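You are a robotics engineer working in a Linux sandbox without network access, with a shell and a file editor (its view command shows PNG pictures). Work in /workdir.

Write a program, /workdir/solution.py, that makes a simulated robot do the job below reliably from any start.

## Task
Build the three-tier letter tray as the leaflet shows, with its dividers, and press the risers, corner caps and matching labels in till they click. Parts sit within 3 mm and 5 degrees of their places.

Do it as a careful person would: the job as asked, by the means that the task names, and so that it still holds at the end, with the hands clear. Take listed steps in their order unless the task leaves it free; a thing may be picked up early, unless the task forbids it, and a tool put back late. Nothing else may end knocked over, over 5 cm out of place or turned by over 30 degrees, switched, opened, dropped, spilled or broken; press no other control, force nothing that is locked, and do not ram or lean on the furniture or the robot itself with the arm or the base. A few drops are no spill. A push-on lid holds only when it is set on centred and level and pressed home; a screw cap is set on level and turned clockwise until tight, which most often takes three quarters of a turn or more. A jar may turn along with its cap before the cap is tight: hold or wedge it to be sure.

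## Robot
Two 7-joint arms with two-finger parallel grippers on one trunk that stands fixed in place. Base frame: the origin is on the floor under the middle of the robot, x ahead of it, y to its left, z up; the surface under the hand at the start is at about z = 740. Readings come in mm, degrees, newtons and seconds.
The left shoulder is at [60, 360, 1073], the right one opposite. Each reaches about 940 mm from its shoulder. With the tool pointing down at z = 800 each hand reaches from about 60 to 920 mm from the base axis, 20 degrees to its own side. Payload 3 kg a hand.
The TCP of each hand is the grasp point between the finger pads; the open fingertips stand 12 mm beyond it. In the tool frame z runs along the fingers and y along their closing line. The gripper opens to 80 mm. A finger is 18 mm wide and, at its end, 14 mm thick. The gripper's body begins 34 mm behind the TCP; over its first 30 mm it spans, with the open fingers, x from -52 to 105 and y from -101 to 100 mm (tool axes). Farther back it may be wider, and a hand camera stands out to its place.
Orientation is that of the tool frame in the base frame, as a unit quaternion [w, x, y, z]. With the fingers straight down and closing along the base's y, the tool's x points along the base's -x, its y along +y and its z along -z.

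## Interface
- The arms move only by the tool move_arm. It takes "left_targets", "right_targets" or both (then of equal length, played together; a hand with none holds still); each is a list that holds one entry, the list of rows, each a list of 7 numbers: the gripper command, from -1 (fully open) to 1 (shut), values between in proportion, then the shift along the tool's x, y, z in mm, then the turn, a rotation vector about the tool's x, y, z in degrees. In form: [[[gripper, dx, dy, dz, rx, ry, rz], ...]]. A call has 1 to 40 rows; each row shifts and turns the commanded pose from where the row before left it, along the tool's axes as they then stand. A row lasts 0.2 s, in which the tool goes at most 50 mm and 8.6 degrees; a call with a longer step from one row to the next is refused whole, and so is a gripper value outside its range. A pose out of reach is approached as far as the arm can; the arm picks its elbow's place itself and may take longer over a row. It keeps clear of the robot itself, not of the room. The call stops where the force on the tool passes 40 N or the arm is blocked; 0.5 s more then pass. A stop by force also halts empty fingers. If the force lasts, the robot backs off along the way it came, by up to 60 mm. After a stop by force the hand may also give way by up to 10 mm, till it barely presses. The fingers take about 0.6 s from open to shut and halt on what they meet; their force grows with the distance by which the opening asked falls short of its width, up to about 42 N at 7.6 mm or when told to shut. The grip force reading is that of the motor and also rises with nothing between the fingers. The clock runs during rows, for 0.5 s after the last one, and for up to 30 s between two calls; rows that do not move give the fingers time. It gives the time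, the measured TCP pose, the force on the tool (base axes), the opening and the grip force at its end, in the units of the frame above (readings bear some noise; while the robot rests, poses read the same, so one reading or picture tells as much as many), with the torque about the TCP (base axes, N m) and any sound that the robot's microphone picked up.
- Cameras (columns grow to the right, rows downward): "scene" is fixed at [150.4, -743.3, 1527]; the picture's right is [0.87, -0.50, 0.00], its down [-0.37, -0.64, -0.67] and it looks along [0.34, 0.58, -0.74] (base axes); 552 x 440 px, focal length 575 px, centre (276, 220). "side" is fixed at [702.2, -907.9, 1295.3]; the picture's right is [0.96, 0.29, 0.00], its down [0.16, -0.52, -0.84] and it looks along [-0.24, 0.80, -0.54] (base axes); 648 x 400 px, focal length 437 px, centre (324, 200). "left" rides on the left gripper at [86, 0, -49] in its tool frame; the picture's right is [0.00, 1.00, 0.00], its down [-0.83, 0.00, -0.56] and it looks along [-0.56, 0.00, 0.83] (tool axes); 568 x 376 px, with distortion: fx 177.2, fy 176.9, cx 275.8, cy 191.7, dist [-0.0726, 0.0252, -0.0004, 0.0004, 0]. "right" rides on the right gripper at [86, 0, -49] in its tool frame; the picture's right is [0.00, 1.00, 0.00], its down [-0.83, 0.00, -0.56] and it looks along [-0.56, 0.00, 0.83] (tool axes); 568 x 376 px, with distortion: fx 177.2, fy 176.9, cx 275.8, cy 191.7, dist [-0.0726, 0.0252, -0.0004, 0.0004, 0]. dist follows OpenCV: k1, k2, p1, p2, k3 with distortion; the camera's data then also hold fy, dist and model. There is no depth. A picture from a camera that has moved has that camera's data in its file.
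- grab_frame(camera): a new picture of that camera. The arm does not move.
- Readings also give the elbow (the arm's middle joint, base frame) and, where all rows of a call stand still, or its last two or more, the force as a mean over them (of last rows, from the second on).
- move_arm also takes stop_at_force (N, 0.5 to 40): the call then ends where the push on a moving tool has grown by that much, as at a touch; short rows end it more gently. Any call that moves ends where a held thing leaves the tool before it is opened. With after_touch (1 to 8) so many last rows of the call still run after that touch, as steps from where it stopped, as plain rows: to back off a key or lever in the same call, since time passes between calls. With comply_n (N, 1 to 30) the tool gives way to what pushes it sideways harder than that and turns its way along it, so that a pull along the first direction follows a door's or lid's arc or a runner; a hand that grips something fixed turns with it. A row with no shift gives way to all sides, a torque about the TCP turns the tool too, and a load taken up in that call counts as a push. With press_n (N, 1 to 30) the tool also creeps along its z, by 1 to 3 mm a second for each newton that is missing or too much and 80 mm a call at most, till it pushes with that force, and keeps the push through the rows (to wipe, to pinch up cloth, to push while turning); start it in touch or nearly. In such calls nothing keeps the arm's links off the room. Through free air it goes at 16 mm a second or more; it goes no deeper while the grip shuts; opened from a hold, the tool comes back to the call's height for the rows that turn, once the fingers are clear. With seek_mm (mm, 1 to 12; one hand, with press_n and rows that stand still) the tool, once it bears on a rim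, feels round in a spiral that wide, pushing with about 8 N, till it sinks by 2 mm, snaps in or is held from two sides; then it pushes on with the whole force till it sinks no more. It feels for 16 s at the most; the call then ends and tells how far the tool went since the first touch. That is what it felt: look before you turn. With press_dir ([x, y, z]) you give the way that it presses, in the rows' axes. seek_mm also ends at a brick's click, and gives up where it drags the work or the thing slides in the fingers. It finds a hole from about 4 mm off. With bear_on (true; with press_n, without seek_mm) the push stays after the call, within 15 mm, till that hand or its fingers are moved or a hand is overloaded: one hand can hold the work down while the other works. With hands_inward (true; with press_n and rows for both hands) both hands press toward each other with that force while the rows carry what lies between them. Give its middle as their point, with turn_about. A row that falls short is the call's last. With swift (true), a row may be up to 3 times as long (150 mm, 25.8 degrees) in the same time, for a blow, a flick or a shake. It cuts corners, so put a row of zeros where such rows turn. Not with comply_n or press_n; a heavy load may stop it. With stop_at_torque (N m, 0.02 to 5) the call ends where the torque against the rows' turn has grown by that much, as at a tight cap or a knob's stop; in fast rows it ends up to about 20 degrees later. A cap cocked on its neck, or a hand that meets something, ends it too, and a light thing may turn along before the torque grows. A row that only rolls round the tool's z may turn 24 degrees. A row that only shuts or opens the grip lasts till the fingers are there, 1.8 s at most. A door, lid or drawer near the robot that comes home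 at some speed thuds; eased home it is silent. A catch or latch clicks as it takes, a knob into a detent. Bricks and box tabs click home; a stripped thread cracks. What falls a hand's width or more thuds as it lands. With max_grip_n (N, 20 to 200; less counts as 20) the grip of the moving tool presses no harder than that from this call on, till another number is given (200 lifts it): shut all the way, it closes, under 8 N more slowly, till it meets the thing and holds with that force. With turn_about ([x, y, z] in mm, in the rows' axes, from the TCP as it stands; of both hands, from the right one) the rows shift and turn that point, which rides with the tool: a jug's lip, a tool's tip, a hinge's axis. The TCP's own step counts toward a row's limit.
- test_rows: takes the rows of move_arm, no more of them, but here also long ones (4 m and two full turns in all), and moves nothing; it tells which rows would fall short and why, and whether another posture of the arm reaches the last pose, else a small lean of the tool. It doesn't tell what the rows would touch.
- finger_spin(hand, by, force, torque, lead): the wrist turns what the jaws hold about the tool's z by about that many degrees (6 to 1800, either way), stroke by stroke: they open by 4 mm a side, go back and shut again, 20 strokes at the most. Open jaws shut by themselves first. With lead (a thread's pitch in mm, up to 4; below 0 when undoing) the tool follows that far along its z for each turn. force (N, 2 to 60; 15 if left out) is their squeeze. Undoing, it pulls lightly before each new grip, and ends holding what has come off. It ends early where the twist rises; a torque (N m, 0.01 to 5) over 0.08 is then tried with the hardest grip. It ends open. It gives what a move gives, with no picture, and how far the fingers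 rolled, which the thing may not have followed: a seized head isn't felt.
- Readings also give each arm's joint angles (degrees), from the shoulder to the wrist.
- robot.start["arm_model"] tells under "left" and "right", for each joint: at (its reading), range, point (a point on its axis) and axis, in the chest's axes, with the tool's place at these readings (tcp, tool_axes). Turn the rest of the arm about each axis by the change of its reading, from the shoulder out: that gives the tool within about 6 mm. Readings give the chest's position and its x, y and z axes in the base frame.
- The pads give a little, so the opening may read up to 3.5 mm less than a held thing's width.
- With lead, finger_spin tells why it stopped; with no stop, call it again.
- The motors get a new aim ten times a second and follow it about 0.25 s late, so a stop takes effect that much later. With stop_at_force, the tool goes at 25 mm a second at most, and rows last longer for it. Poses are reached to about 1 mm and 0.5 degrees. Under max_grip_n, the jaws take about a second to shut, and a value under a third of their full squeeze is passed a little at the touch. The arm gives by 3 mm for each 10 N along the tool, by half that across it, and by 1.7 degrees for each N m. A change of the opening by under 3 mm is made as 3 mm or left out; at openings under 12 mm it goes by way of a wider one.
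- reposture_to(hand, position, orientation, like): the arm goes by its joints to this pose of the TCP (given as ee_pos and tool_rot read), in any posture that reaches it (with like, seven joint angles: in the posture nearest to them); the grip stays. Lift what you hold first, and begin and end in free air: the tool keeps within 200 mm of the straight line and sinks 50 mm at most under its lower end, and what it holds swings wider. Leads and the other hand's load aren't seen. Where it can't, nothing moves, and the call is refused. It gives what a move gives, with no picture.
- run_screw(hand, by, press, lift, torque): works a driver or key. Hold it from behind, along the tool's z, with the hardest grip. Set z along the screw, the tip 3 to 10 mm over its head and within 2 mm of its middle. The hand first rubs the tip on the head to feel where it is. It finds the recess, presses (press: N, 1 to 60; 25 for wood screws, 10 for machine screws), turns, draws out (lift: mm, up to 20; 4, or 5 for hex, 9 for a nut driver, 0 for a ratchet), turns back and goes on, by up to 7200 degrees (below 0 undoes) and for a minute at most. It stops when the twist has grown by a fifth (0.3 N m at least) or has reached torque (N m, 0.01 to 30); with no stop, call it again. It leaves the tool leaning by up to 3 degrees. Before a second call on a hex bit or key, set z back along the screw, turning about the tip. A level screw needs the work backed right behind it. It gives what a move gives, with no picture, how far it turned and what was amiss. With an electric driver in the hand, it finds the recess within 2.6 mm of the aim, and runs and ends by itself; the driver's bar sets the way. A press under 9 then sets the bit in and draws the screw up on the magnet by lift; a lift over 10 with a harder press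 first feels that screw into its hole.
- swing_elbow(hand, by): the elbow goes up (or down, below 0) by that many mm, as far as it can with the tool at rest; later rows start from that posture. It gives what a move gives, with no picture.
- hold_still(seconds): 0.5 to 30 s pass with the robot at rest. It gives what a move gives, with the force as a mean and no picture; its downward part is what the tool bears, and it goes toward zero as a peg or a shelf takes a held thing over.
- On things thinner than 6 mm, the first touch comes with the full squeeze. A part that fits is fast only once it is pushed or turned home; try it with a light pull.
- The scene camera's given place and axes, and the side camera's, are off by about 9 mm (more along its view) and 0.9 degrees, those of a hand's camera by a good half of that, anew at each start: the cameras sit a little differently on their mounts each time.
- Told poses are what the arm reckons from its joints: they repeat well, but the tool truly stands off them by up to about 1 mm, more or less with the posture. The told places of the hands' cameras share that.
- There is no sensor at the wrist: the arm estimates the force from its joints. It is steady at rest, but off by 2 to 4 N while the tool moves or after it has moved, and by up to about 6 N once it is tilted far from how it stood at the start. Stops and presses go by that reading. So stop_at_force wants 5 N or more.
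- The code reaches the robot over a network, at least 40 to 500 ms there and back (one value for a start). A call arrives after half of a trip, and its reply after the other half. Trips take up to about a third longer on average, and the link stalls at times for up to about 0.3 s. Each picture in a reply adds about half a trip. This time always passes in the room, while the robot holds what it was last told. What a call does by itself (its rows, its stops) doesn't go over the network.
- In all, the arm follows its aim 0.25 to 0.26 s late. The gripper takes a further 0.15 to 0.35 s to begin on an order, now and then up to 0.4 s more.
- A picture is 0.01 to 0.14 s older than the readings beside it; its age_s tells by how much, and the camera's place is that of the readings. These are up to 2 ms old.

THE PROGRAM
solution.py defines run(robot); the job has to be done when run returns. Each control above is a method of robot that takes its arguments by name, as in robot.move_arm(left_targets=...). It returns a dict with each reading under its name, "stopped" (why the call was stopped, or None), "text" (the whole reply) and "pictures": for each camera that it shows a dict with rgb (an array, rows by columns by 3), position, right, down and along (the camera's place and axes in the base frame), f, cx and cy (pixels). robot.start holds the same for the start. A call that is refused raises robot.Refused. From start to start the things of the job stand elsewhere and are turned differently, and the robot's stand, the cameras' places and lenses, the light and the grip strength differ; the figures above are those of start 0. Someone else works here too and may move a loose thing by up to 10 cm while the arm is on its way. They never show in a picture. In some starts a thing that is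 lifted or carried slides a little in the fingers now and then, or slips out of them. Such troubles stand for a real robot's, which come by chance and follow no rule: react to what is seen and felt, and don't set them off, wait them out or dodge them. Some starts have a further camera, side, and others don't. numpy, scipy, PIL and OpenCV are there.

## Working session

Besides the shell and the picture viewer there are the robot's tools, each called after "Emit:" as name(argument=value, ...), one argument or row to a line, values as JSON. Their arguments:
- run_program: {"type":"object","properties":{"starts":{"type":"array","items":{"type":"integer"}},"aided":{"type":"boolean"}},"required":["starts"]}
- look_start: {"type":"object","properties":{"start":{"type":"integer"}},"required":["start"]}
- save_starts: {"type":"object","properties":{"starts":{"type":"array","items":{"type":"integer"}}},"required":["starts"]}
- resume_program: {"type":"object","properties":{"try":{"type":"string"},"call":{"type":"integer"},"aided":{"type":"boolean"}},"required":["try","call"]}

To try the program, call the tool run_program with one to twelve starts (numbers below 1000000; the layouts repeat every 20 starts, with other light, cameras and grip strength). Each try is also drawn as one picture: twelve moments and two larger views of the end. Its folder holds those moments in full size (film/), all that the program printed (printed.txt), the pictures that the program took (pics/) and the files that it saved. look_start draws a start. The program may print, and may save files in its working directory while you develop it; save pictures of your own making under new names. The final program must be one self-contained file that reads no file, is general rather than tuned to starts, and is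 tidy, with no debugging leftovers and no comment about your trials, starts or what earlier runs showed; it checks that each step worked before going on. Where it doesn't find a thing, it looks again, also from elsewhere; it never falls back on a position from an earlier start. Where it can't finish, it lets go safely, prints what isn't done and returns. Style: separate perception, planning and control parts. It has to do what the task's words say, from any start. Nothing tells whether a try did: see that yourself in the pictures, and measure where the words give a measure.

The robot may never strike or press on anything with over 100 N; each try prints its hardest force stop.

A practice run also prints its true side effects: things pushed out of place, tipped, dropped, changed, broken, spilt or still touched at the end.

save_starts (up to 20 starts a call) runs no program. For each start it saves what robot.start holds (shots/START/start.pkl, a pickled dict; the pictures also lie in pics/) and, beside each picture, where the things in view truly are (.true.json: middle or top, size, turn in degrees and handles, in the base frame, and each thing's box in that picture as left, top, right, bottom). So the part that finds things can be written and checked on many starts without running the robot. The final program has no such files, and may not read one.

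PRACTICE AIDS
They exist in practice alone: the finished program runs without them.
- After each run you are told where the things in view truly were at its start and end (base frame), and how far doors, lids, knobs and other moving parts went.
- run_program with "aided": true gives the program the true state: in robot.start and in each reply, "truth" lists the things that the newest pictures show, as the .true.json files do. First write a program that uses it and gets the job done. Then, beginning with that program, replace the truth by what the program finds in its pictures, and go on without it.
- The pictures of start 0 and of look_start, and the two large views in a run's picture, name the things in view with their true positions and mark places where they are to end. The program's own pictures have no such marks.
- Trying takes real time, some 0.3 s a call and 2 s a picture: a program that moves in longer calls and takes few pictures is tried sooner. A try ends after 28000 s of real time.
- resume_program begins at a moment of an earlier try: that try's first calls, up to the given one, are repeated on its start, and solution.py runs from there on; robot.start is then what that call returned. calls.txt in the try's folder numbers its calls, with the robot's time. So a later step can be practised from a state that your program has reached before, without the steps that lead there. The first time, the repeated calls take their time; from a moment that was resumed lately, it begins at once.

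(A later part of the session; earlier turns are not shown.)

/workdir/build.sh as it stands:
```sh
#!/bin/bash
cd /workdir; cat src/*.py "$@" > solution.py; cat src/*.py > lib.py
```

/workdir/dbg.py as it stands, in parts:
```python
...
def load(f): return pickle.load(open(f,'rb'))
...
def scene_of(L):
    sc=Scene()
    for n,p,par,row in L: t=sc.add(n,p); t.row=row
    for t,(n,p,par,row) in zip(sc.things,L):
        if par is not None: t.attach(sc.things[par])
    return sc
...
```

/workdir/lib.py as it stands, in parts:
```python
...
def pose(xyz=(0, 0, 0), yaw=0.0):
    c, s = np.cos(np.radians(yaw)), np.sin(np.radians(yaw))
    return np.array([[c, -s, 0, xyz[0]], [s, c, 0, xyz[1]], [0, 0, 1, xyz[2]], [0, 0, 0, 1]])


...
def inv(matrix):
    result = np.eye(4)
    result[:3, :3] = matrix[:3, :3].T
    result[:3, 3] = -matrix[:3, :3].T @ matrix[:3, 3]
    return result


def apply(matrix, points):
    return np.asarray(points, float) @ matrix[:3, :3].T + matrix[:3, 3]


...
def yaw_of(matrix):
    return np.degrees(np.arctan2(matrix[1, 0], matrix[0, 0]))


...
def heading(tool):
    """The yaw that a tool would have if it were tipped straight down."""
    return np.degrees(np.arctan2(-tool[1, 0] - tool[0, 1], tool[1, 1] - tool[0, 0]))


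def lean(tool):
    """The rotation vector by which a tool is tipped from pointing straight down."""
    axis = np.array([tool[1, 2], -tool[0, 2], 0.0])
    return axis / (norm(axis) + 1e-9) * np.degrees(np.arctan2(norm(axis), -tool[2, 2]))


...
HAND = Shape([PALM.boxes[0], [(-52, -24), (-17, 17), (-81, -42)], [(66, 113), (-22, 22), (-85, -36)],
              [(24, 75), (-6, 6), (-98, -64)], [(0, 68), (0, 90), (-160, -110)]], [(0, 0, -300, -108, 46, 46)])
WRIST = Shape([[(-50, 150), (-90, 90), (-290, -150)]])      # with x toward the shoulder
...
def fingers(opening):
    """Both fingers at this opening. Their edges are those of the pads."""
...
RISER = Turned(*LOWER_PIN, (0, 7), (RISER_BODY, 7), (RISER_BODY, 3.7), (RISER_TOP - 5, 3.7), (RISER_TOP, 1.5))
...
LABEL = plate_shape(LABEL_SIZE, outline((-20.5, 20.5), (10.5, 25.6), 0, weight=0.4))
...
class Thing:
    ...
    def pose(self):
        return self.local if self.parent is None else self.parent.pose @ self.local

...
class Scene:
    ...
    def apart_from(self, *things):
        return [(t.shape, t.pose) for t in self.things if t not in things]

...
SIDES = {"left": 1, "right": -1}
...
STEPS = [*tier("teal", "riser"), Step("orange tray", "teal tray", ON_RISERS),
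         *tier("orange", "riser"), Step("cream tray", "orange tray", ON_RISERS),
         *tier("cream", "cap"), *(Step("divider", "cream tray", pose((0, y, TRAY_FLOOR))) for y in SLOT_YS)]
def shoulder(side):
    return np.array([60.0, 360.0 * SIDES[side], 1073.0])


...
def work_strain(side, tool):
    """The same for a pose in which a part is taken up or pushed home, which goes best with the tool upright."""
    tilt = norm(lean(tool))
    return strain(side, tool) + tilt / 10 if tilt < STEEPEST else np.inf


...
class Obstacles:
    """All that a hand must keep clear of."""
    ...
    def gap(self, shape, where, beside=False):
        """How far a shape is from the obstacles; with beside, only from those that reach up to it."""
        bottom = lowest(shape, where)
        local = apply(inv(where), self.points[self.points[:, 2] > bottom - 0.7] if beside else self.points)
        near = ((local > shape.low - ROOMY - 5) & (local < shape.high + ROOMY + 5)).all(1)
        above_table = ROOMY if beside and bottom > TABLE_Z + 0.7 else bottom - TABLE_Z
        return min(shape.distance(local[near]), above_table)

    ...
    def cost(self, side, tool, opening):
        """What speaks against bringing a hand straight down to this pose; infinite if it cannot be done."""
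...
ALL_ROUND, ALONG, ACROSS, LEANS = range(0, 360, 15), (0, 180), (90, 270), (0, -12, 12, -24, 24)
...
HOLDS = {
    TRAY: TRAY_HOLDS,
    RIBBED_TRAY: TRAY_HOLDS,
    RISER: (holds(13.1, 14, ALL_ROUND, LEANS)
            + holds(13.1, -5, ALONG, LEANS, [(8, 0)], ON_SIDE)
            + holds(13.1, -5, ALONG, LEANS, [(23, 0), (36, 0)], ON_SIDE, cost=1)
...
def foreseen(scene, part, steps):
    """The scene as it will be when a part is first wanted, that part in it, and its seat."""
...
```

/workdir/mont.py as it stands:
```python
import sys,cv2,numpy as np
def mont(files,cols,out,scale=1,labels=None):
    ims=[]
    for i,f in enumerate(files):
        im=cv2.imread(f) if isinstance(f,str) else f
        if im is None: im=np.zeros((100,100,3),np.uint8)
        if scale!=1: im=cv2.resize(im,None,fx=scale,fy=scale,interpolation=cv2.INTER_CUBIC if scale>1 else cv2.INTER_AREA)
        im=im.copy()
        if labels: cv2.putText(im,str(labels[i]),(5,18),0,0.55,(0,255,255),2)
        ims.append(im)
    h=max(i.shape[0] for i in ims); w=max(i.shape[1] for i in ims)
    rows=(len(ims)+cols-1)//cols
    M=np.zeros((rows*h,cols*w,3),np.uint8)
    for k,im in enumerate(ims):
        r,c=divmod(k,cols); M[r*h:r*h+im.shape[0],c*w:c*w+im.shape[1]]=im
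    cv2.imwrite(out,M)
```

```bash
cd /workdir && cat src/60_job.py dev/hook.py t20.py
```

```text
# ============================================================================= job

ATTEMPTS = 7
# How far each part goes down from first touching its seat, and how hard it is pressed till it clicks.
SINKS = {RISER: PIN, CAP: PIN, LABEL: POCKET_TOP - POCKET_FLOOR, DIVIDER: TRAY_HEIGHT - TRAY_FLOOR,
         TRAY: RISER_TOP - RISER_BODY, RIBBED_TRAY: RISER_TOP - RISER_BODY}
PRESSES = {RISER: (21, 25, 29), CAP: (12, 18, 24), LABEL: (18, 23, 28)}
# Where to try next, along the tool's x and y, when a part lands beside its hole.
PECKS = [(0, 0), (0, 0), (0.7, 0), (-0.7, 0), (0, 0.6), (0, -0.6), (1.4, 0), (-1.4, 0),
         (0.7, 0.8), (-0.7, -0.8), (0.7, -0.8), (-0.7, 0.8), (2.3, 0), (-2.3, 0)]


class Job:
    def __init__(self, robot):
        self.scene = Scene()
        self.body = Body(robot, self.scene)
        self.lookout = Lookout(self.body)
        self.steps = list(STEPS)

    # ------------------------------------------------------------ taking and letting go

    def choose(self, part, plans):
        """The first of the plans that the arms can follow."""
        for arm in self.body.arms.values():
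            self.body.stand_aside(arm)
        return next((plan for plan in itertools.islice(plans, 15) if self.body.can_do(part, plan)), None)

    def close_on(self, arm, part, hold):
        """Shut the jaws on a part, which they centre and square between them."""
        arm.grip(0)
        if abs(arm.opening - hold.width) > (1.5 if hold.from_top else 2.5):
            arm.grip(hold.width + JAW_ROOM)
            part.sure = False
            raise Trouble(f"the fingers missed the {part.name}")
        off = untwist(inv(arm.tool) @ part.pose @ hold.tool)
        part.attach(arm, twist(off * (1, 0, 1, 0, 1, 0)) @ inv(hold.tool))
        arm.hold = hold

    def pick(self, part, plan):
        """Take a part up as planned; give the arm that holds it."""
        arm, planned = self.body.arms[plan.side], part.pose @ plan.hold.tool
        arm.asked_opening = plan.hold.width + JAW_ROOM
        self.body.travel(arm, raised(planned, 60 if part.shape in TRAYS else 25))
        if not self.lookout.confirm(arm, part) or norm(difference(part.pose @ plan.hold.tool, planned)) > 12:
            raise Trouble(f"the {part.name} is not where it was")
        arm.settle_at(part.pose @ plan.hold.tool, 0.5)
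        if part.shape in (LABEL, DIVIDER) and not plan.hold.from_top and arm.touch(4):
            arm.ease_off(0.2)
        self.close_on(arm, part, plan.hold)
        arm.move(raised(arm.tool, 12), step=4.0)
        return arm

    def hand_over(self, giver, part, plan):
        """Turn a part up and pass it to the other hand; give that arm."""
        taker = self.body.arms[OPPOSITE[giver.side]]
        self.body.travel(giver, plan.goal @ inv(part.local))
        if not refit_held(self.scene, part, giver.look()):
            raise Trouble(f"the {part.name} is awry in the fingers")
        taker.asked_opening = plan.second.width + JAW_ROOM
        grasp = part.pose @ plan.second.tool
        self.body.travel(taker, backed_off(grasp, 150))
        taker.move(backed_off(grasp, 20), step=20.0)
        view = taker.look()
        fit, where = fit_in_hand(part, view, [(fingers(round(giver.opening)), giver.tool)], (1.5, 1.5, 1.5, 1, 2, 1))
        if fit.score > 0.5:
            part.pose = where
        grasp = part.pose @ plan.second.tool
        taker.move(backed_off(grasp, 2), step=4.0, stop_at_force=10)
        for distance in (1, 0):
            taker.move(backed_off(grasp, distance))
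        self.close_on(taker, part, plan.second)
        giver.grip(plan.hold.width + JAW_ROOM)
        giver.move(backed_off(giver.tool, 30), step=5.0)
        self.body.stand_aside(giver)
        return taker

    def let_go(self, arm):
        arm.grip(arm.hold.width + JAW_ROOM)
        arm.move(raised(arm.tool, 30), step=8.0)

    def set_down(self, arm, part, goal):
        self.body.travel(arm, raised(goal @ inv(part.local), 15))
        if arm.touch(25):
            arm.ease_off()
        part.attach(None)
        part.sure = False
        self.let_go(arm)

    # ------------------------------------------------------------ seating

    def look_at_seat(self, arm, part, tray, seat, height):
        """Hold a part over its seat and see where both are."""
        for _ in range(3):
            tool = raised(tray.pose @ seat, height) @ inv(part.local)
            if part.shape in TRAYS:                 # aside, or it would hide the risers
                tool = tool @ pose((0, 55 * np.sign(part.local[1, 3]), 0))
            self.body.travel(arm, tool)
            view = arm.look()
            if not refit_held(self.scene, part, view):
                raise Trouble(f"the {part.name} is awry in the fingers")
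            if refit(self.scene, tray, [view], reach=5):
                return
            self.lookout.relocate(tray)
            self.body.free(arm.side)
        raise Trouble(f"the {tray.name} does not show under the {part.name}")

    def insert(self, arm, part, tray, seat):
        """Bring the held part into a seat of a tray and press it home."""
        held = arm.hold._replace(tool=inv(part.local))
        _, where = best_seating(self.body.obstacles(arm), arm.side, part.shape, held, tray.pose @ seat)
        if where is None:
            raise Trouble(f"there is no way to seat the {part.name}")
        seat, sink = inv(tray.pose) @ where, SINKS[part.shape]

        def tool_at(height):
            return raised(tray.pose @ seat, height) @ inv(part.local)

        for count, peck in enumerate(PECKS):
            self.look_at_seat(arm, part, tray, seat, sink + (15 if count else 32))
            arm.move(tool_at(sink + 12))
            aside = pose(yaw=heading(arm.tool))[:3, :2] @ peck * (3 if part.shape in TRAYS else 1)
            arm.settle_at(shifted(tool_at(sink + 1), aside), 0.25)
            if self.push_home(arm, part, (tray.pose @ seat)[2, 3], 12 if count < 6 else 17):
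                break
            arm.move(raised(arm.tool, (tool_at(sink + 12) - arm.tool)[2, 3]), step=5.0)
        else:
            raise Trouble(f"the {part.name} does not find its seat")
        part.attach(tray, seat)
        part.fitted = True
        self.let_go(arm)
        refit(self.scene, tray, [arm.look()])

    def push_home(self, arm, part, seat_z, force):
        """Lower a part that is just over its seat; give whether it went home. Only a part that has sunk is pressed hard."""
        def height():
            return part.pose[2, 3] - seat_z

        arm.clicked, sink = False, SINKS[part.shape]
        arm.touch(sink + 6)
        if part.shape not in PRESSES:
            arm.press(8)
            return height() < (6 if part.shape in TRAYS else 3)
        if height() > 3 and not arm.clicked:
            arm.press(force)
        for force in PRESSES[part.shape]:
            if height() < 3.5 and not arm.clicked:
                arm.press(force)
        if height() > 3.5 and not arm.clicked:
            # It rests on the rim, which tells how far from the camera it really is.
            error = height() - np.clip(height(), sink - 3, sink - 0.5)
            sight = part.pose[:3, 3] - (arm.tool @ arm.mount)[:3, 3]
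            part.pose = shifted(part.pose, -np.clip(error, -4, 4) * sight / min(sight[2], -50))
        return arm.clicked

    # ------------------------------------------------------------ the steps

    def shift(self, part):
        """Move a stray to where there is more room, if it can be taken at all."""
        plan = self.choose(part, shifting_plans(self.scene, part))
        if plan:
            self.set_down(self.pick(part, plan), part, plan.goal)
            self.lookout.catch_up(self.steps[0])

    def make_room(self):
        """Move the strays that cannot be taken to their seats from where they lie, now or when the stack has grown."""
        for part in self.scene.strays():
            if not any(seating_plans(*foreseen(self.scene, part, self.steps))):
                self.shift(part)

    def fetch(self, name, seat):
        """Take up a part for a seat, strays first; give the arm that holds it ready, and the part."""
        def effort(part):
            best = next((plan.cost for plan in direct_plans(self.scene, part, seat)), 100)
            return best + norm(part.middle - seat[:3, 3]) / 500

        strays = [part for part in self.scene.strays() if part.name == name]
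        for part in strays + sorted((part for part in self.scene.spare(name) if part not in strays), key=effort):
            plan = self.choose(part, seating_plans(self.scene, part, seat))
            if plan:
                arm = self.pick(part, plan)
                return (self.hand_over(arm, part, plan) if plan.second else arm), part
        for part in strays[:1]:
            self.shift(part)
        raise Trouble(f"no {name} could be taken from where it was")

    def clear_hands(self):
        """Bring both hands out of the way, and set down what they still hold."""
        self.body.check_loads()
        for arm in self.lookout.free_arms():
            self.body.stand_aside(arm)
        for arm in self.body.arms.values():
            part = self.body.load(arm)
            if part:
                _, goal = best_setting_down(self.body.obstacles(arm), arm.side, part,
                                            arm.hold._replace(tool=inv(part.local)), free_spots(self.scene, part))
                if goal is None:
                    raise Trouble(f"there is no room to set the {part.name} down")
                self.set_down(arm, part, goal)
                self.body.stand_aside(arm)

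    def do(self, step):
        tray = self.scene[step.tray]
        for _ in range(ATTEMPTS):
            try:
                self.clear_hands()
                self.lookout.catch_up(step)
                self.make_room()
                arm, part = self.fetch(step.name, tray.pose @ step.seat)
                return self.insert(arm, part, tray, step.seat)
            except Trouble as trouble:
                print(f"{step.name}: {trouble}")
        raise Trouble(f"the {step.name} could not be fitted")

    def build(self):
        self.lookout.survey()
        while self.steps:
            self.do(self.steps[0])
            self.steps.pop(0)


def run(robot):
    job = Job(robot)
    try:
        job.build()
    except Trouble as trouble:
        print(f"Not finished, because {trouble}. Left to fit:", ", ".join(step.name for step in job.steps))
    for _ in range(2):
        with contextlib.suppress(Trouble):
            job.clear_hands()


import pickle, time, sys, traceback, os
np.set_printoptions(precision=2, suppress=True, linewidth=200)
JOB, CALLS, CUR = [], [0], {}
def dump_scene(scene):
    return [(t.name, t.pose, scene.things.index(t.parent) if t.parent in scene.things else None, t.row) for t in scene.things]
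def say(*a): print(f'[{CALLS[0]}]', *a, file=open('log.txt', 'a'))
def wrap_(owner, name):
    def deco(new):
        old = owner[name] if isinstance(owner, dict) else getattr(owner, name)
        f = lambda *a, **k: new(old, *a, **k)
        if isinstance(owner, dict): owner[name] = f
        else: setattr(owner, name, f)
    return deco
G = globals()
@wrap_(Body, 'call')
def _(old, self, n, **k):
    CALLS[0] += 1; rep = old(self, n, **k)
    if 'truth' in rep: CUR['truth'] = rep['truth']
    if n == 'grab_frame':
        arm = self.arms[k['camera']]
        by = [f.name for f in traceback.extract_stack() if f.name not in ('<lambda>', '_')][-6:]
        pickle.dump(dict(pic=rep['pictures'][arm.side], open=arm.opening, mount=arm.mount, offset=arm.camera_offset, side=arm.side, call=CALLS[0], scene=dump_scene(self.scene), truth=rep.get('truth'), by=by), open(f'v{CALLS[0]:04d}.pkl', 'wb'))
    elif n == 'test_rows':
        if 'short' in rep['text']: say('  test', rep['text'][:200])
    else:
        print(CALLS[0], n, *[np.round(np.r_[rep[h + '_ee_pos'], rep[h + '_joint angles']]).astype(int).tolist() for h in SIDES if h + '_ee_pos' in rep], file=open('joints.txt', 'a'))
        extra = [l for l in rep['text'].split('\n') if l and not l.startswith(('stops so', 'left_', 'right_', 'time_s', 'chest', 'left joints', 'right joints', 'truth'))]
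        if extra and not (k.get('stop_at_force') == 5.0 and len(extra) == 1 and 'stopped' in extra[0]): say('  #', str(extra)[:260])
    return rep
@wrap_(Job, '__init__')
def _(old, self, robot): JOB[:] = [self]; old(self, robot)
@wrap_(Trouble, '__init__')
def _(old, self, *a): say('TROUBLE', *a); old(self, *a)
@wrap_(G, 'locate')
def _(old, *a, **k): CUR['fit'] = old(*a, **k); return CUR['fit']
@wrap_(G, 'refit')
def _(old, scene, thing, *a, **k):
    p = thing.pose; r = old(scene, thing, *a, **k); f = CUR['fit']; say('  refit', thing.name, difference(thing.pose, p), f'{f.score:.2f} {f.support:.0f}'); return r
@wrap_(G, 'fit_in_hand')
def _(old, part, *a): r = old(part, *a); CUR['hand'] = r[0]; say('  inhand', part.name, difference(r[1], part.pose), f'{r[0].score:.2f} {r[0].support:.0f}') if len(a[1]) == 1 else 0; return r
@wrap_(G, 'refit_held')
def _(old, scene, part, view):
    p = part.local; r = old(scene, part, view); f = CUR['hand']; say('  held', part.name, difference(part.local, p), f'{f.score:.2f} {f.support:.0f}', r); return r
@wrap_(G, 'fit_cap')
def _(old, *a): r = old(*a); say('  cap', round(r[0], 2), r[1][:3, 3], 'tilt', round(tilt_of(r[1])), 'yaw', round(yaw_of(r[1] @ pitched(-tilt_of(r[1]))))); return r
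@wrap_(G, 'fit_fallen')
def _(old, scene, part, *a): r = old(scene, part, *a); say('  fallen', part.name, round(r[0], 2), apply(r[1], part.shape.middle), 'z', r[1][:3, 2], 'x', r[1][:3, 0]); return r
@wrap_(G, 'likely_places')
def _(old, scene, part, *a): r = old(scene, part, *a); say('  likely', [apply(w, part.shape.middle).round().tolist() for w in r[:4]]); return r
@wrap_(Job, 'pick')
def _(old, self, part, plan):
    p, g = part.pose, part.pose @ plan.hold.tool
    say('PICK', part.name, p[:3, 3].round(), plan.side, 'hd', round(heading(g)), 'lean', round(norm(lean(g))), 'w', plan.hold.width, 'cost', round(plan.cost, 1), 'HANDOVER' * bool(plan.second), 'cpu', round(time.process_time()))
    return old(self, part, plan)
@wrap_(Job, 'close_on')
def _(old, self, arm, part, hold):
    e = untwist(inv(part.pose @ hold.tool) @ arm.tool)[:3]
    try: return old(self, arm, part, hold)
    finally: say('  closed', arm.opening, e)
@wrap_(Job, 'set_down')
def _(old, self, arm, part, goal): say('SETDOWN', part.name, goal[:3, 3].round()); return old(self, arm, part, goal)
@wrap_(Job, 'insert')
def _(old, self, arm, part, tray, seat):
    CUR.update(part=part, tray=tray, seat=seat)
    try: r = old(self, arm, part, tray, seat); say('DONE', part.name); return r
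    finally: CUR.pop('part')
def off(arm):
    return pose(yaw=heading(arm.tool))[:3, :3].T @ (CUR['part'].pose[:3, 3] - (CUR['tray'].pose @ CUR['seat'])[:3, 3]) if 'part' in CUR else arm.tool[:3, 3]
@wrap_(Arm, 'touch')
def _(old, self, *a): b = off(self); r = old(self, *a); say('  touch', b, '->', off(self), 'lean', round(norm(lean(self.tool))), r); return r
@wrap_(Arm, 'press')
def _(old, self, *a): old(self, *a); say('  press', a, self.clicked, off(self))
def save_state(job):
    T = job.scene.things
    st = dict(things=[(t.name, t.local, T.index(t.parent) if t.parent in T else None, t.row, t.fitted, t.sure) for t in T], bare=job.scene.bare, steps=len(job.steps),
              arms={s: (a.mount, a.camera_offset, a.asked_opening) for s, a in job.body.arms.items()}, call=CALLS[0])
    pickle.dump(st, open(f'state{CALLS[0]:04d}.pkl', 'wb'))
def load_scene(scene, st):
    for n, local, par, row, fitted, sure in st['things']:
        t = scene.add(n, local); t.row, t.fitted, t.sure = row, fitted, sure
    for t, e in zip(scene.things, st['things']): t.parent = None if e[2] is None else scene.things[e[2]]
    scene.bare = st['bare']; return scene
def load_state(job, st):
    load_scene(job.scene, st); job.steps = STEPS[len(STEPS) - st['steps']:]
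    for s, a in job.body.arms.items(): a.mount, a.camera_offset, a.asked_opening = st['arms'][s]
    CALLS[0] = st['call']
@wrap_(Lookout, 'catch_up')
def _(old, self, step): save_state(JOB[0]); return old(self, step)
from dbg import *
import glob,time
# offline: planner + stands_at on old confirm views
sc=scene_of(load('runs/019_start9/'+sorted(f.split('/')[-1] for f in glob.glob('runs/019_start9/v*.pkl'))[10])['scene'])
for name in ('teal label','riser','orange tray','cream label','cap','divider'):
    for p in sc.all(name)[:4]:
        t=time.time(); pl=next(seating_plans(*foreseen(sc,p,STEPS)),None)
        print(name,p.pose[:3,3].round(),pl and (round(pl.cost,1),pl.side,pl.hold.width,round(norm(lean(pl.hold.tool)))),round(time.time()-t,1))
for name,turned in (('riser',lying(RISER)),('cap',pitched(90)),('cap',pitched(180)),('cap',pitched(53)),('cream label',lying(LABEL)),('divider',lying(DIVIDER))):
  for yaw in (0,120,240):
    f,p,seat=foreseen(sc,sc.all(name)[0],STEPS); p.attach(None,resting(p.shape,pose(yaw=yaw)@turned,(380,-330),740))
    t=time.time(); pl=next(seating_plans(f,p,seat),None)
    print(name,round(tilt_of(p.pose)),yaw,pl and (round(pl.cost,1),pl.side,pl.hold.width,round(norm(lean(p.pose@pl.hold.tool))),pl.second and (pl.second.tool[:3,3].round(),round(heading(pl.goal@pl.hold.tool)),round(heading(pl.goal@pl.second.tool)),round(norm(lean(pl.goal@pl.second.tool))))),round(time.time()-t,1))
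```

```bash
cd /workdir && ./build.sh dev/hook.py && cat dbg.py && cat > t21.py <<'EOF'
from dbg import *
import glob,time
sc=scene_of(load('runs/019_start9/'+sorted(f.split('/')[-1] for f in glob.glob('runs/019_start9/v*.pkl'))[10])['scene'])
for t in sc.things:
    if t.shape not in (RISER,): print(t.name,t.pose[:3,3].round(1),round(yaw_of(t.pose)))
def parts(ob,side,tool,opening):
    toward = apply(inv(tool), shoulder(side)); wrist = tool @ pose(yaw=np.degrees(np.arctan2(toward[1], toward[0])))
    return [round(x,1) for x in (ob.gap(HAND,tool)-2, ob.gap(fingers(round(opening)),tool,True), ob.gap(WRIST,wrist)-2)]
for name in ('teal label','cream label'):
    f,p,seat=foreseen(sc,sc[name],STEPS); ob=Obstacles(f.apart_from(p))
    for h in HOLDS[LABEL]:
        if not h.from_top: continue
        for side in SIDES:
            t=p.pose@h.tool
            if np.isfinite(work_strain(side,t)):
                print(name,side,h.width,round(heading(t)),lean(t).round(),'pick',round(ob.cost(side,t,h.width+12),1),parts(ob,side,t,h.width+12),'seat',[(round(work_strain(side,seat@pose(yaw=y)@h.tool),1),parts(ob,side,seat@pose(yaw=y)@h.tool,h.width+12)) for y in ALONG])
EOF
python t21.py
```

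```text
from lib import *
import pickle
from mont import mont
np.set_printoptions(precision=2,suppress=True,linewidth=170)
def load(f): return pickle.load(open(f,'rb'))
def draw(view,matches,sc=3,crop=None):
    im=cv2.resize(np.ascontiguousarray(view.image.astype(np.uint8)[:,:,::-1]),None,fx=sc,fy=sc,interpolation=cv2.INTER_CUBIC)
    for m in matches:
        for p,o,c in zip(m.pixel,m.offset,m.contrast):
            cv2.circle(im,tuple(np.round(((p+.5)*sc-.5)*16).astype(int)),14,(0,255,0) if abs(o)<.7 and c>6 else (255,0,255),-1,cv2.LINE_AA,4)
    if crop=='auto':
        p=np.vstack([m.pixel for m in matches]);lo=np.maximum(p.min(0)-10,0);hi=p.max(0)+10;crop=(*lo.astype(int),*hi.astype(int))
    if crop: im=im[int(crop[1]*sc):int(crop[3]*sc),int(crop[0]*sc):int(crop[2]*sc)]
    return im
def V(r): return View(r['pic'],r['open'],r['mount'],r['offset'])
def crop_at(v,p,r=30,sc=4,matches=()):
    px=v.project(np.array(p,float)).astype(int); x0,y0=np.clip(px-r,0,(568-2*r,376-2*r))
    return draw(v,matches,sc,(x0,y0,x0+2*r,y0+2*r))
def scene_of(L):
    sc=Scene()
    for n,p,par,row in L: t=sc.add(n,p); t.row=row
    for t,(n,p,par,row) in zip(sc.things,L):
        if par is not None: t.attach(sc.things[par])
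    return sc
def state_scene(f):
    st=load(f); scene=Scene()
    for n, local, par, row, fitted, sure in st['things']:
        t = scene.add(n, local); t.row, t.fitted, t.sure = row, fitted, sure
    for t, e in zip(scene.things, st['things']): t.parent = None if e[2] is None else scene.things[e[2]]
    scene.bare = st['bare']; return scene, STEPS[len(STEPS) - st['steps']:]
cream tray [ 469.9 -430.   740. ] -2
orange tray [451.5 377.7 740. ] 120
teal tray [493.5 -28.9 742. ] -90
rack [ 449.  -209.1  754. ] 0
rack [448.6 138.6 754. ] -2
divider [ 527.1 -235.9  746. ] 0
orange label [ 321.1 -236.4  746. ] 0
divider [527.4 163.2 746. ] -2
teal label [321.5 169.3 746. ] -2
cream label [400.4 167.  746. ] -2
leaflet [685.2  81.8 742.7] 4
cap [522.8 109.3 754. ] -2
cap [ 523.9 -181.9  754. ] 0
cap [572.8 107.9 754. ] -2
cap [ 574. -152.  748.] 0
teal label left 4.1 -2 [-0. -0.  0.] pick inf [np.float64(-4.8), np.float64(12.6), np.float64(179.0)] seat [(np.float64(0.0), [np.float64(65.0), 15.0, np.float64(181.0)]), (np.float64(inf), [np.float64(65.0), 15.0, np.float64(181.0)])]
teal label right 4.1 -2 [-0. -0.  0.] pick inf [np.float64(-4.8), np.float64(12.6), np.float64(179.0)] seat [(np.float64(inf), [np.float64(65.0), 15.0, np.float64(181.0)]), (np.float64(0.0), [np.float64(65.0), 15.0, np.float64(181.0)])]
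teal label left 4.1 -2 [ -0. -12.   0.] pick inf [np.float64(-2.0), np.float64(12.6), np.float64(141.8)] seat [(np.float64(1.2), [np.float64(13.8), 15.0, np.float64(144.1)]), (np.float64(inf), [np.float64(16.6), 15.0, np.float64(160.1)])]
teal label right 4.1 -2 [ -0. -12.   0.] pick inf [np.float64(-2.0), np.float64(12.6), np.float64(149.9)] seat [(np.float64(inf), [np.float64(13.8), 15.0, np.float64(159.5)]), (np.float64(1.2), [np.float64(16.6), 15.0, np.float64(145.2)])]
teal label left 4.1 -2 [ 0. 12.  0.] pick inf [np.float64(-3.2), np.float64(12.6), np.float64(159.2)] seat [(np.float64(1.4), [np.float64(61.0), 15.0, np.float64(160.1)]), (np.float64(inf), [np.float64(61.0), 15.0, np.float64(144.1)])]
teal label right 4.1 -2 [ 0. 12.  0.] pick inf [np.float64(-3.2), np.float64(12.6), np.float64(156.1)] seat [(np.float64(inf), [np.float64(61.0), 15.0, np.float64(145.2)]), (np.float64(1.2), [np.float64(61.0), 15.0, np.float64(159.5)])]
teal label left 4.1 -2 [ -1. -24.   0.] pick 14.8 [np.float64(1.6), np.float64(12.9), np.float64(104.6)] seat [(np.float64(2.4), [np.float64(-1.8), 15.0, np.float64(105.1)]), (np.float64(inf), [np.float64(-1.8), 15.0, np.float64(133.7)])]
teal label right 4.1 -2 [ -1. -24.   0.] pick 15.6 [np.float64(1.6), np.float64(12.9), np.float64(121.5)] seat [(np.float64(inf), [np.float64(-1.8), 15.0, np.float64(132.6)]), (np.float64(2.4), [np.float64(-1.8), 15.0, np.float64(109.0)])]
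teal label left 4.1 -2 [ 1. 24.  0.] pick inf [np.float64(-0.8), np.float64(12.7), np.float64(134.4)] seat [(np.float64(2.9), [np.float64(51.1), 15.0, np.float64(133.7)]), (np.float64(inf), [np.float64(51.1), 15.0, np.float64(105.1)])]
teal label right 4.1 -2 [ 1. 24.  0.] pick inf [np.float64(-0.8), np.float64(12.7), np.float64(127.1)] seat [(np.float64(inf), [np.float64(51.1), 15.0, np.float64(109.0)]), (np.float64(2.4), [np.float64(51.1), 15.0, np.float64(132.6)])]
teal label left 4.1 178 [0. 0. 0.] pick inf [np.float64(-4.8), np.float64(12.6), np.float64(179.0)] seat [(np.float64(inf), [np.float64(65.0), 15.0, np.float64(181.0)]), (np.float64(0.0), [np.float64(65.0), 15.0, np.float64(181.0)])]
teal label right 4.1 178 [0. 0. 0.] pick inf [np.float64(-4.8), np.float64(12.6), np.float64(179.0)] seat [(np.float64(0.0), [np.float64(65.0), 15.0, np.float64(181.0)]), (np.float64(inf), [np.float64(65.0), 15.0, np.float64(181.0)])]
teal label left 4.1 178 [ 0. 12.  0.] pick inf [np.float64(-3.2), np.float64(12.6), np.float64(159.2)] seat [(np.float64(inf), [np.float64(16.6), 15.0, np.float64(160.1)]), (np.float64(1.2), [np.float64(13.8), 15.0, np.float64(144.1)])]
teal label right 4.1 178 [ 0. 12.  0.] pick inf [np.float64(-3.2), np.float64(12.6), np.float64(156.1)] seat [(np.float64(1.2), [np.float64(16.6), 15.0, np.float64(145.2)]), (np.float64(inf), [np.float64(13.8), 15.0, np.float64(159.5)])]
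teal label left 4.1 178 [ -0. -12.   0.] pick inf [np.float64(-2.0), np.float64(12.6), np.float64(141.8)] seat [(np.float64(inf), [np.float64(61.0), 15.0, np.float64(144.1)]), (np.float64(1.4), [np.float64(61.0), 15.0, np.float64(160.1)])]
teal label right 4.1 178 [ -0. -12.   0.] pick inf [np.float64(-2.0), np.float64(12.6), np.float64(149.9)] seat [(np.float64(1.2), [np.float64(61.0), 15.0, np.float64(159.5)]), (np.float64(inf), [np.float64(61.0), 15.0, np.float64(145.2)])]
teal label left 4.1 178 [ 1. 24.  0.] pick inf [np.float64(-8.0), np.float64(12.7), np.float64(134.4)] seat [(np.float64(inf), [np.float64(-1.8), 15.0, np.float64(133.7)]), (np.float64(2.4), [np.float64(-1.8), 15.0, np.float64(105.1)])]
teal label right 4.1 178 [ 1. 24.  0.] pick inf [np.float64(-8.0), np.float64(12.7), np.float64(127.1)] seat [(np.float64(2.4), [np.float64(-1.8), 15.0, np.float64(109.0)]), (np.float64(inf), [np.float64(-1.8), 15.0, np.float64(132.6)])]
teal label left 4.1 178 [ -1. -24.   0.] pick 14.8 [np.float64(1.6), np.float64(12.9), np.float64(104.6)] seat [(np.float64(inf), [np.float64(51.1), 15.0, np.float64(105.1)]), (np.float64(2.9), [np.float64(51.1), 15.0, np.float64(133.7)])]
teal label right 4.1 178 [ -1. -24.   0.] pick 15.2 [np.float64(1.6), np.float64(12.9), np.float64(121.5)] seat [(np.float64(2.4), [np.float64(51.1), 15.0, np.float64(132.6)]), (np.float64(inf), [np.float64(51.1), 15.0, np.float64(109.0)])]
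teal label right 47.0 88 [ 0. -0.  0.] pick 3.9 [np.float64(7.4), np.float64(6.3), np.float64(179.0)] seat [(np.float64(0.0), [np.float64(65.0), 15.0, np.float64(181.0)]), (np.float64(0.0), [np.float64(65.0), 15.0, np.float64(181.0)])]
teal label left 47.0 -92 [-0.  0.  0.] pick 5.0 [np.float64(3.2), np.float64(6.3), np.float64(179.0)] seat [(np.float64(0.0), [np.float64(65.0), 15.0, np.float64(181.0)]), (np.float64(0.0), [np.float64(65.0), 15.0, np.float64(181.0)])]
cream label left 4.1 -2 [-0. -0.  0.] pick inf [np.float64(-3.5), 15.0, np.float64(3.0)] seat [(np.float64(0.0), [np.float64(209.0), 15.0, np.float64(325.0)]), (np.float64(inf), [np.float64(209.0), 15.0, np.float64(325.0)])]
cream label right 4.1 -2 [-0. -0.  0.] pick inf [np.float64(-3.5), 15.0, np.float64(3.0)] seat [(np.float64(inf), [np.float64(209.0), 15.0, np.float64(325.0)]), (np.float64(0.0), [np.float64(209.0), 15.0, np.float64(325.0)])]
cream label left 4.1 -2 [ -0. -12.   0.] pick inf [np.float64(-3.5), 15.0, np.float64(141.1)] seat [(np.float64(1.2), [np.float64(16.6), 15.0, np.float64(287.8)]), (np.float64(inf), [np.float64(16.6), 15.0, np.float64(303.8)])]
cream label right 4.1 -2 [ -0. -12.   0.] pick inf [np.float64(-3.5), 15.0, np.float64(4.9)] seat [(np.float64(inf), [np.float64(16.6), 15.0, np.float64(303.2)]), (np.float64(1.2), [np.float64(16.6), 15.0, np.float64(288.6)])]
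cream label left 4.1 -2 [ 0. 12.  0.] pick inf [np.float64(-3.5), 15.0, np.float64(9.5)] seat [(np.float64(1.4), [np.float64(205.0), 15.0, np.float64(303.8)]), (np.float64(inf), [np.float64(205.0), 15.0, np.float64(287.8)])]
cream label right 4.1 -2 [ 0. 12.  0.] pick inf [np.float64(-3.5), 15.0, np.float64(-3.5)] seat [(np.float64(inf), [np.float64(205.0), 15.0, np.float64(288.6)]), (np.float64(1.2), [np.float64(205.0), 15.0, np.float64(303.2)])]
cream label left 4.1 -2 [ -1. -24.   0.] pick inf [np.float64(-3.5), 15.0, np.float64(99.4)] seat [(np.float64(2.4), [np.float64(-1.8), 15.0, np.float64(246.6)]), (np.float64(inf), [np.float64(-1.8), 15.0, np.float64(276.6)])]
cream label right 4.1 -2 [ -1. -24.   0.] pick inf [np.float64(-3.5), 15.0, np.float64(12.3)] seat [(np.float64(inf), [np.float64(-1.8), 15.0, np.float64(275.5)]), (np.float64(2.4), [np.float64(-1.8), 15.0, np.float64(249.0)])]
cream label left 4.1 -2 [ 1. 24.  0.] pick inf [np.float64(-3.5), 15.0, np.float64(8.7)] seat [(np.float64(2.9), [np.float64(44.2), 15.0, np.float64(276.6)]), (np.float64(inf), [np.float64(44.2), 15.0, np.float64(246.6)])]
cream label right 4.1 -2 [ 1. 24.  0.] pick inf [np.float64(-3.5), 15.0, np.float64(-12.0)] seat [(np.float64(inf), [np.float64(44.2), 15.0, np.float64(249.0)]), (np.float64(2.4), [np.float64(44.2), 15.0, np.float64(275.5)])]
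cream label left 4.1 178 [0. 0. 0.] pick inf [np.float64(-3.5), 15.0, np.float64(3.0)] seat [(np.float64(inf), [np.float64(209.0), 15.0, np.float64(325.0)]), (np.float64(0.0), [np.float64(209.0), 15.0, np.float64(325.0)])]
cream label right 4.1 178 [0. 0. 0.] pick inf [np.float64(-3.5), 15.0, np.float64(3.0)] seat [(np.float64(0.0), [np.float64(209.0), 15.0, np.float64(325.0)]), (np.float64(inf), [np.float64(209.0), 15.0, np.float64(325.0)])]
cream label left 4.1 178 [ 0. 12.  0.] pick inf [np.float64(-3.5), 15.0, np.float64(9.5)] seat [(np.float64(inf), [np.float64(16.6), 15.0, np.float64(303.8)]), (np.float64(1.2), [np.float64(16.6), 15.0, np.float64(287.8)])]
cream label right 4.1 178 [ 0. 12.  0.] pick inf [np.float64(-3.5), 15.0, np.float64(-3.5)] seat [(np.float64(1.2), [np.float64(16.6), 15.0, np.float64(288.6)]), (np.float64(inf), [np.float64(16.6), 15.0, np.float64(303.2)])]
cream label left 4.1 178 [ -0. -12.   0.] pick inf [np.float64(-3.5), 15.0, np.float64(141.1)] seat [(np.float64(inf), [np.float64(205.0), 15.0, np.float64(287.8)]), (np.float64(1.4), [np.float64(205.0), 15.0, np.float64(303.8)])]
cream label right 4.1 178 [ -0. -12.   0.] pick inf [np.float64(-3.5), 15.0, np.float64(4.9)] seat [(np.float64(1.2), [np.float64(205.0), 15.0, np.float64(303.2)]), (np.float64(inf), [np.float64(205.0), 15.0, np.float64(288.6)])]
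cream label left 4.1 178 [ 1. 24.  0.] pick inf [np.float64(-19.0), 15.0, np.float64(8.7)] seat [(np.float64(inf), [np.float64(-1.8), 15.0, np.float64(276.6)]), (np.float64(2.4), [np.float64(-1.8), 15.0, np.float64(246.6)])]
cream label right 4.1 178 [ 1. 24.  0.] pick inf [np.float64(-19.0), 15.0, np.float64(-12.0)] seat [(np.float64(2.4), [np.float64(-1.8), 15.0, np.float64(249.0)]), (np.float64(inf), [np.float64(-1.8), 15.0, np.float64(275.5)])]
cream label left 4.1 178 [ -1. -24.   0.] pick inf [np.float64(-3.5), 15.0, np.float64(99.4)] seat [(np.float64(inf), [np.float64(44.2), 15.0, np.float64(246.6)]), (np.float64(2.9), [np.float64(44.2), 15.0, np.float64(276.6)])]
cream label right 4.1 178 [ -1. -24.   0.] pick inf [np.float64(-3.5), 15.0, np.float64(12.3)] seat [(np.float64(2.4), [np.float64(44.2), 15.0, np.float64(275.5)]), (np.float64(inf), [np.float64(44.2), 15.0, np.float64(249.0)])]
cream label right 47.0 88 [ 0. -0.  0.] pick inf [np.float64(-15.5), np.float64(-0.0), np.float64(3.0)] seat [(np.float64(0.0), [np.float64(209.0), 15.0, np.float64(325.0)]), (np.float64(0.0), [np.float64(209.0), 15.0, np.float64(325.0)])]
cream label left 47.0 -92 [-0.  0.  0.] pick inf [np.float64(63.0), np.float64(-0.0), np.float64(3.0)] seat [(np.float64(0.0), [np.float64(209.0), 15.0, np.float64(325.0)]), (np.float64(0.0), [np.float64(209.0), 15.0, np.float64(325.0)])]
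```

```bash
cd /workdir && grep -n -i "label" src_v1/40_planning.py src_v1/60_job.py | head -20; grep -n "def gap" -A22 src_v1/40_planning.py | head -60; grep -h "PICK.*label" runs/019_start*/log.txt | head -30
```

```text
src_v1/40_planning.py:105:GRIPS = {RISER: Grip(28, 13.1, 14.0), CAP: Grip(28, 16.7, 2.5), LABEL: Grip(18, 4.1, 13.0),
src_v1/40_planning.py:108:SYMMETRY = {RISER: ALL_ROUND, CAP: ALL_ROUND, LABEL: (0, 180), DIVIDER: (0, 180), TRAY: (0,), RIBBED_TRAY: (0,)}
src_v1/60_job.py:9:SINKS = {RISER: PIN, CAP: PIN, LABEL: POCKET_TOP - POCKET_FLOOR, DIVIDER: TRAY_HEIGHT - TRAY_FLOOR,
src_v1/60_job.py:11:PRESSES = {RISER: (20, 26), CAP: (12, 20), LABEL: (15, 20, 26), TRAY: (7,), RIBBED_TRAY: (7,), DIVIDER: (7,)}
src_v1/60_job.py:157:                if clicked or (part.shape not in (RISER, CAP, LABEL) and (part.pose - tray.pose @ seat)[2, 3] < 2):
src_v1/60_job.py:186:            self.fit_in(self.loose(colour + " label"), tray, pose((0, POCKET_Y, POCKET_FLOOR)))
58:    def gap(self, shape, where, beside=False):
59-        """How far a shape is from the obstacles; with beside, only from those that reach up to it."""
60-        bottom = apply(where, shape.skin)[:, 2].min()
61-        local = apply(inv(where), self.points[self.points[:, 2] > bottom - 1.5] if beside else self.points)
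62-        near = ((local > shape.low - ROOMY - 5) & (local < shape.high + ROOMY + 5)).all(1)
63-        above_table = ROOMY if beside and bottom > TABLE_Z + 1.5 else bottom - TABLE_Z
64-        return min(shape.distance(local[near]), above_table)
65-
66-    def hand_gap(self, side, tool, opening):
67-        """The least gap of the fingers, the hand and the wrist, up to ROOMY."""
68-        toward = apply(inv(tool), shoulder(side))
69-        wrist = tool @ pose(yaw=np.degrees(np.arctan2(toward[1], toward[0])))
70-        gap = ROOMY
71-        for shape, where, margin in ((HAND, tool, 2), (fingers(round(opening)), tool, 0), (WRIST, wrist, 2)):
72-            if gap > 0:
73-                gap = min(gap, self.gap(shape, where, beside=not margin) - margin)
74-        return gap
75-
76-    def cost(self, side, tool, opening):
77-        """What speaks against bringing a hand straight down to this pose; infinite if it cannot be done."""
78-        cost, gap = strain(side, tool), ROOMY
79-        for height in (0, 15, 40, 80):
80-            if np.isfinite(cost) and gap > 1:
```

```bash
cd /workdir && sed -n 95,140p src_v1/40_planning.py; grep -h -i "label" runs/019_start9/log.txt | head -12; grep -n "HAND = " -A2 src_v1/10_geometry.py; grep -n "RISER = " src_v1/10_geometry.py
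```

```text
                stops = [at_height(corner, z) for corner in corners]
                poses = stops[:1] + [p for a, b in zip(stops, stops[1:]) for p in between(side, a, b, 20.0)]
                if all(clear(p) for p in poses[::-1]):
                    return stops + [end]
        raise Trouble(f"no free way for the {side} arm")


# How each part is held: the opening to come in with, the opening read while it is held, and how
# far over the part's origin the fingertips stay.
Grip = collections.namedtuple("Grip", "opening width tip")
GRIPS = {RISER: Grip(28, 13.1, 14.0), CAP: Grip(28, 16.7, 2.5), LABEL: Grip(18, 4.1, 13.0),
         DIVIDER: Grip(18, 2.3, 24.0), TRAY: Grip(20, 2.8, 6.0), RIBBED_TRAY: Grip(20, 2.8, 6.0)}
ALL_ROUND = range(0, 360, 15)
SYMMETRY = {RISER: ALL_ROUND, CAP: ALL_ROUND, LABEL: (0, 180), DIVIDER: (0, 180), TRAY: (0,), RIBBED_TRAY: (0,)}
Plan = collections.namedtuple("Plan", "cost side grasp seat")


def tool_over(point, floor, yaw, pitch):
    """A tool straight above this point, with its fingertips down to the height floor."""
    lowest = FINGER_TIP * np.cos(np.radians(pitch)) + PAD_X * abs(np.sin(np.radians(pitch)))
    return tool_pose((*point[:2], floor + lowest), yaw, pitch)


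def grasps(part):
    """The poses at which the fingers could close on a part as it stands, each with what speaks against it."""
    where, floor = part.pose, part.pose[2, 3] + GRIPS[part.shape].tip
    if part.shape in (TRAY, RIBBED_TRAY):
        for x, turn in itertools.product((-WALL_X, WALL_X), (-90, 90)):
            point = apply(where, (x, -12 * np.sign(turn), 0))
            yield tool_over(point, floor, yaw_of(where) + turn, 0), max(0, point[0] - 500) / 100
    else:
        for turn, pitch in itertools.product(SYMMETRY[part.shape], (0, -12, 12, -24, 24)):
            yield tool_over(where[:3, 3], floor, yaw_of(where) + turn, pitch), abs(pitch) / 8


def best_seating(obstacles, side, shape, held, seat, known=None):
    """The best way for a hand to bring what it holds into a seat: its cost, and the part's pose there."""
    known = {} if known is None else known
    best = (np.inf, None)
    for turn in SYMMETRY[shape]:
        where = seat @ pose(yaw=turn)
        tool = where @ inv(held)
        key = (side, *np.round(tool[:3].ravel(), 1))
        if key not in known:
            known[key] = strain(side, tool)
            if known[key] < best[0]:
[46] TOOK teal label [321.47 169.33 746.  ] right [179.  24.   0.] open 4.2 cpu 12
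[48]   held teal label [ 0.08 -0.11  0.51  0.32 -0.29 -0.12] 0.73 87
[59]   held teal label [-0.11  0.48  0.04 -0.66 -0.13  0.22] 0.90 106
[218] TOOK orange label [ 320.52 -236.11  746.  ] left [-180.   24.   -1.] open 4.2 cpu 40
[220]   held orange label [-0.18  0.06  0.48  0.18  1.02 -0.1 ] 0.72 93
[380] TROUBLE cream label no way to take a cream label
305:HAND = Shape([PALM.boxes[0], [(-52, -24), (-17, 17), (-81, -42)], [(66, 113), (-22, 22), (-85, -36)],
306-              [(24, 75), (-6, 6), (-98, -64)], [(0, 68), (0, 90), (-160, -110)]], [(0, 0, -300, -108, 46, 46)])
307-WRIST = Shape([[(-50, 150), (-90, 90), (-290, -150)]])      # with x toward the shoulder
330:RISER = Turned(*LOWER_PIN, (0, 7), (RISER_BODY, 7), (RISER_BODY, 3.7), (RISER_TOP - 5, 3.7), (RISER_TOP, 1.5))
```

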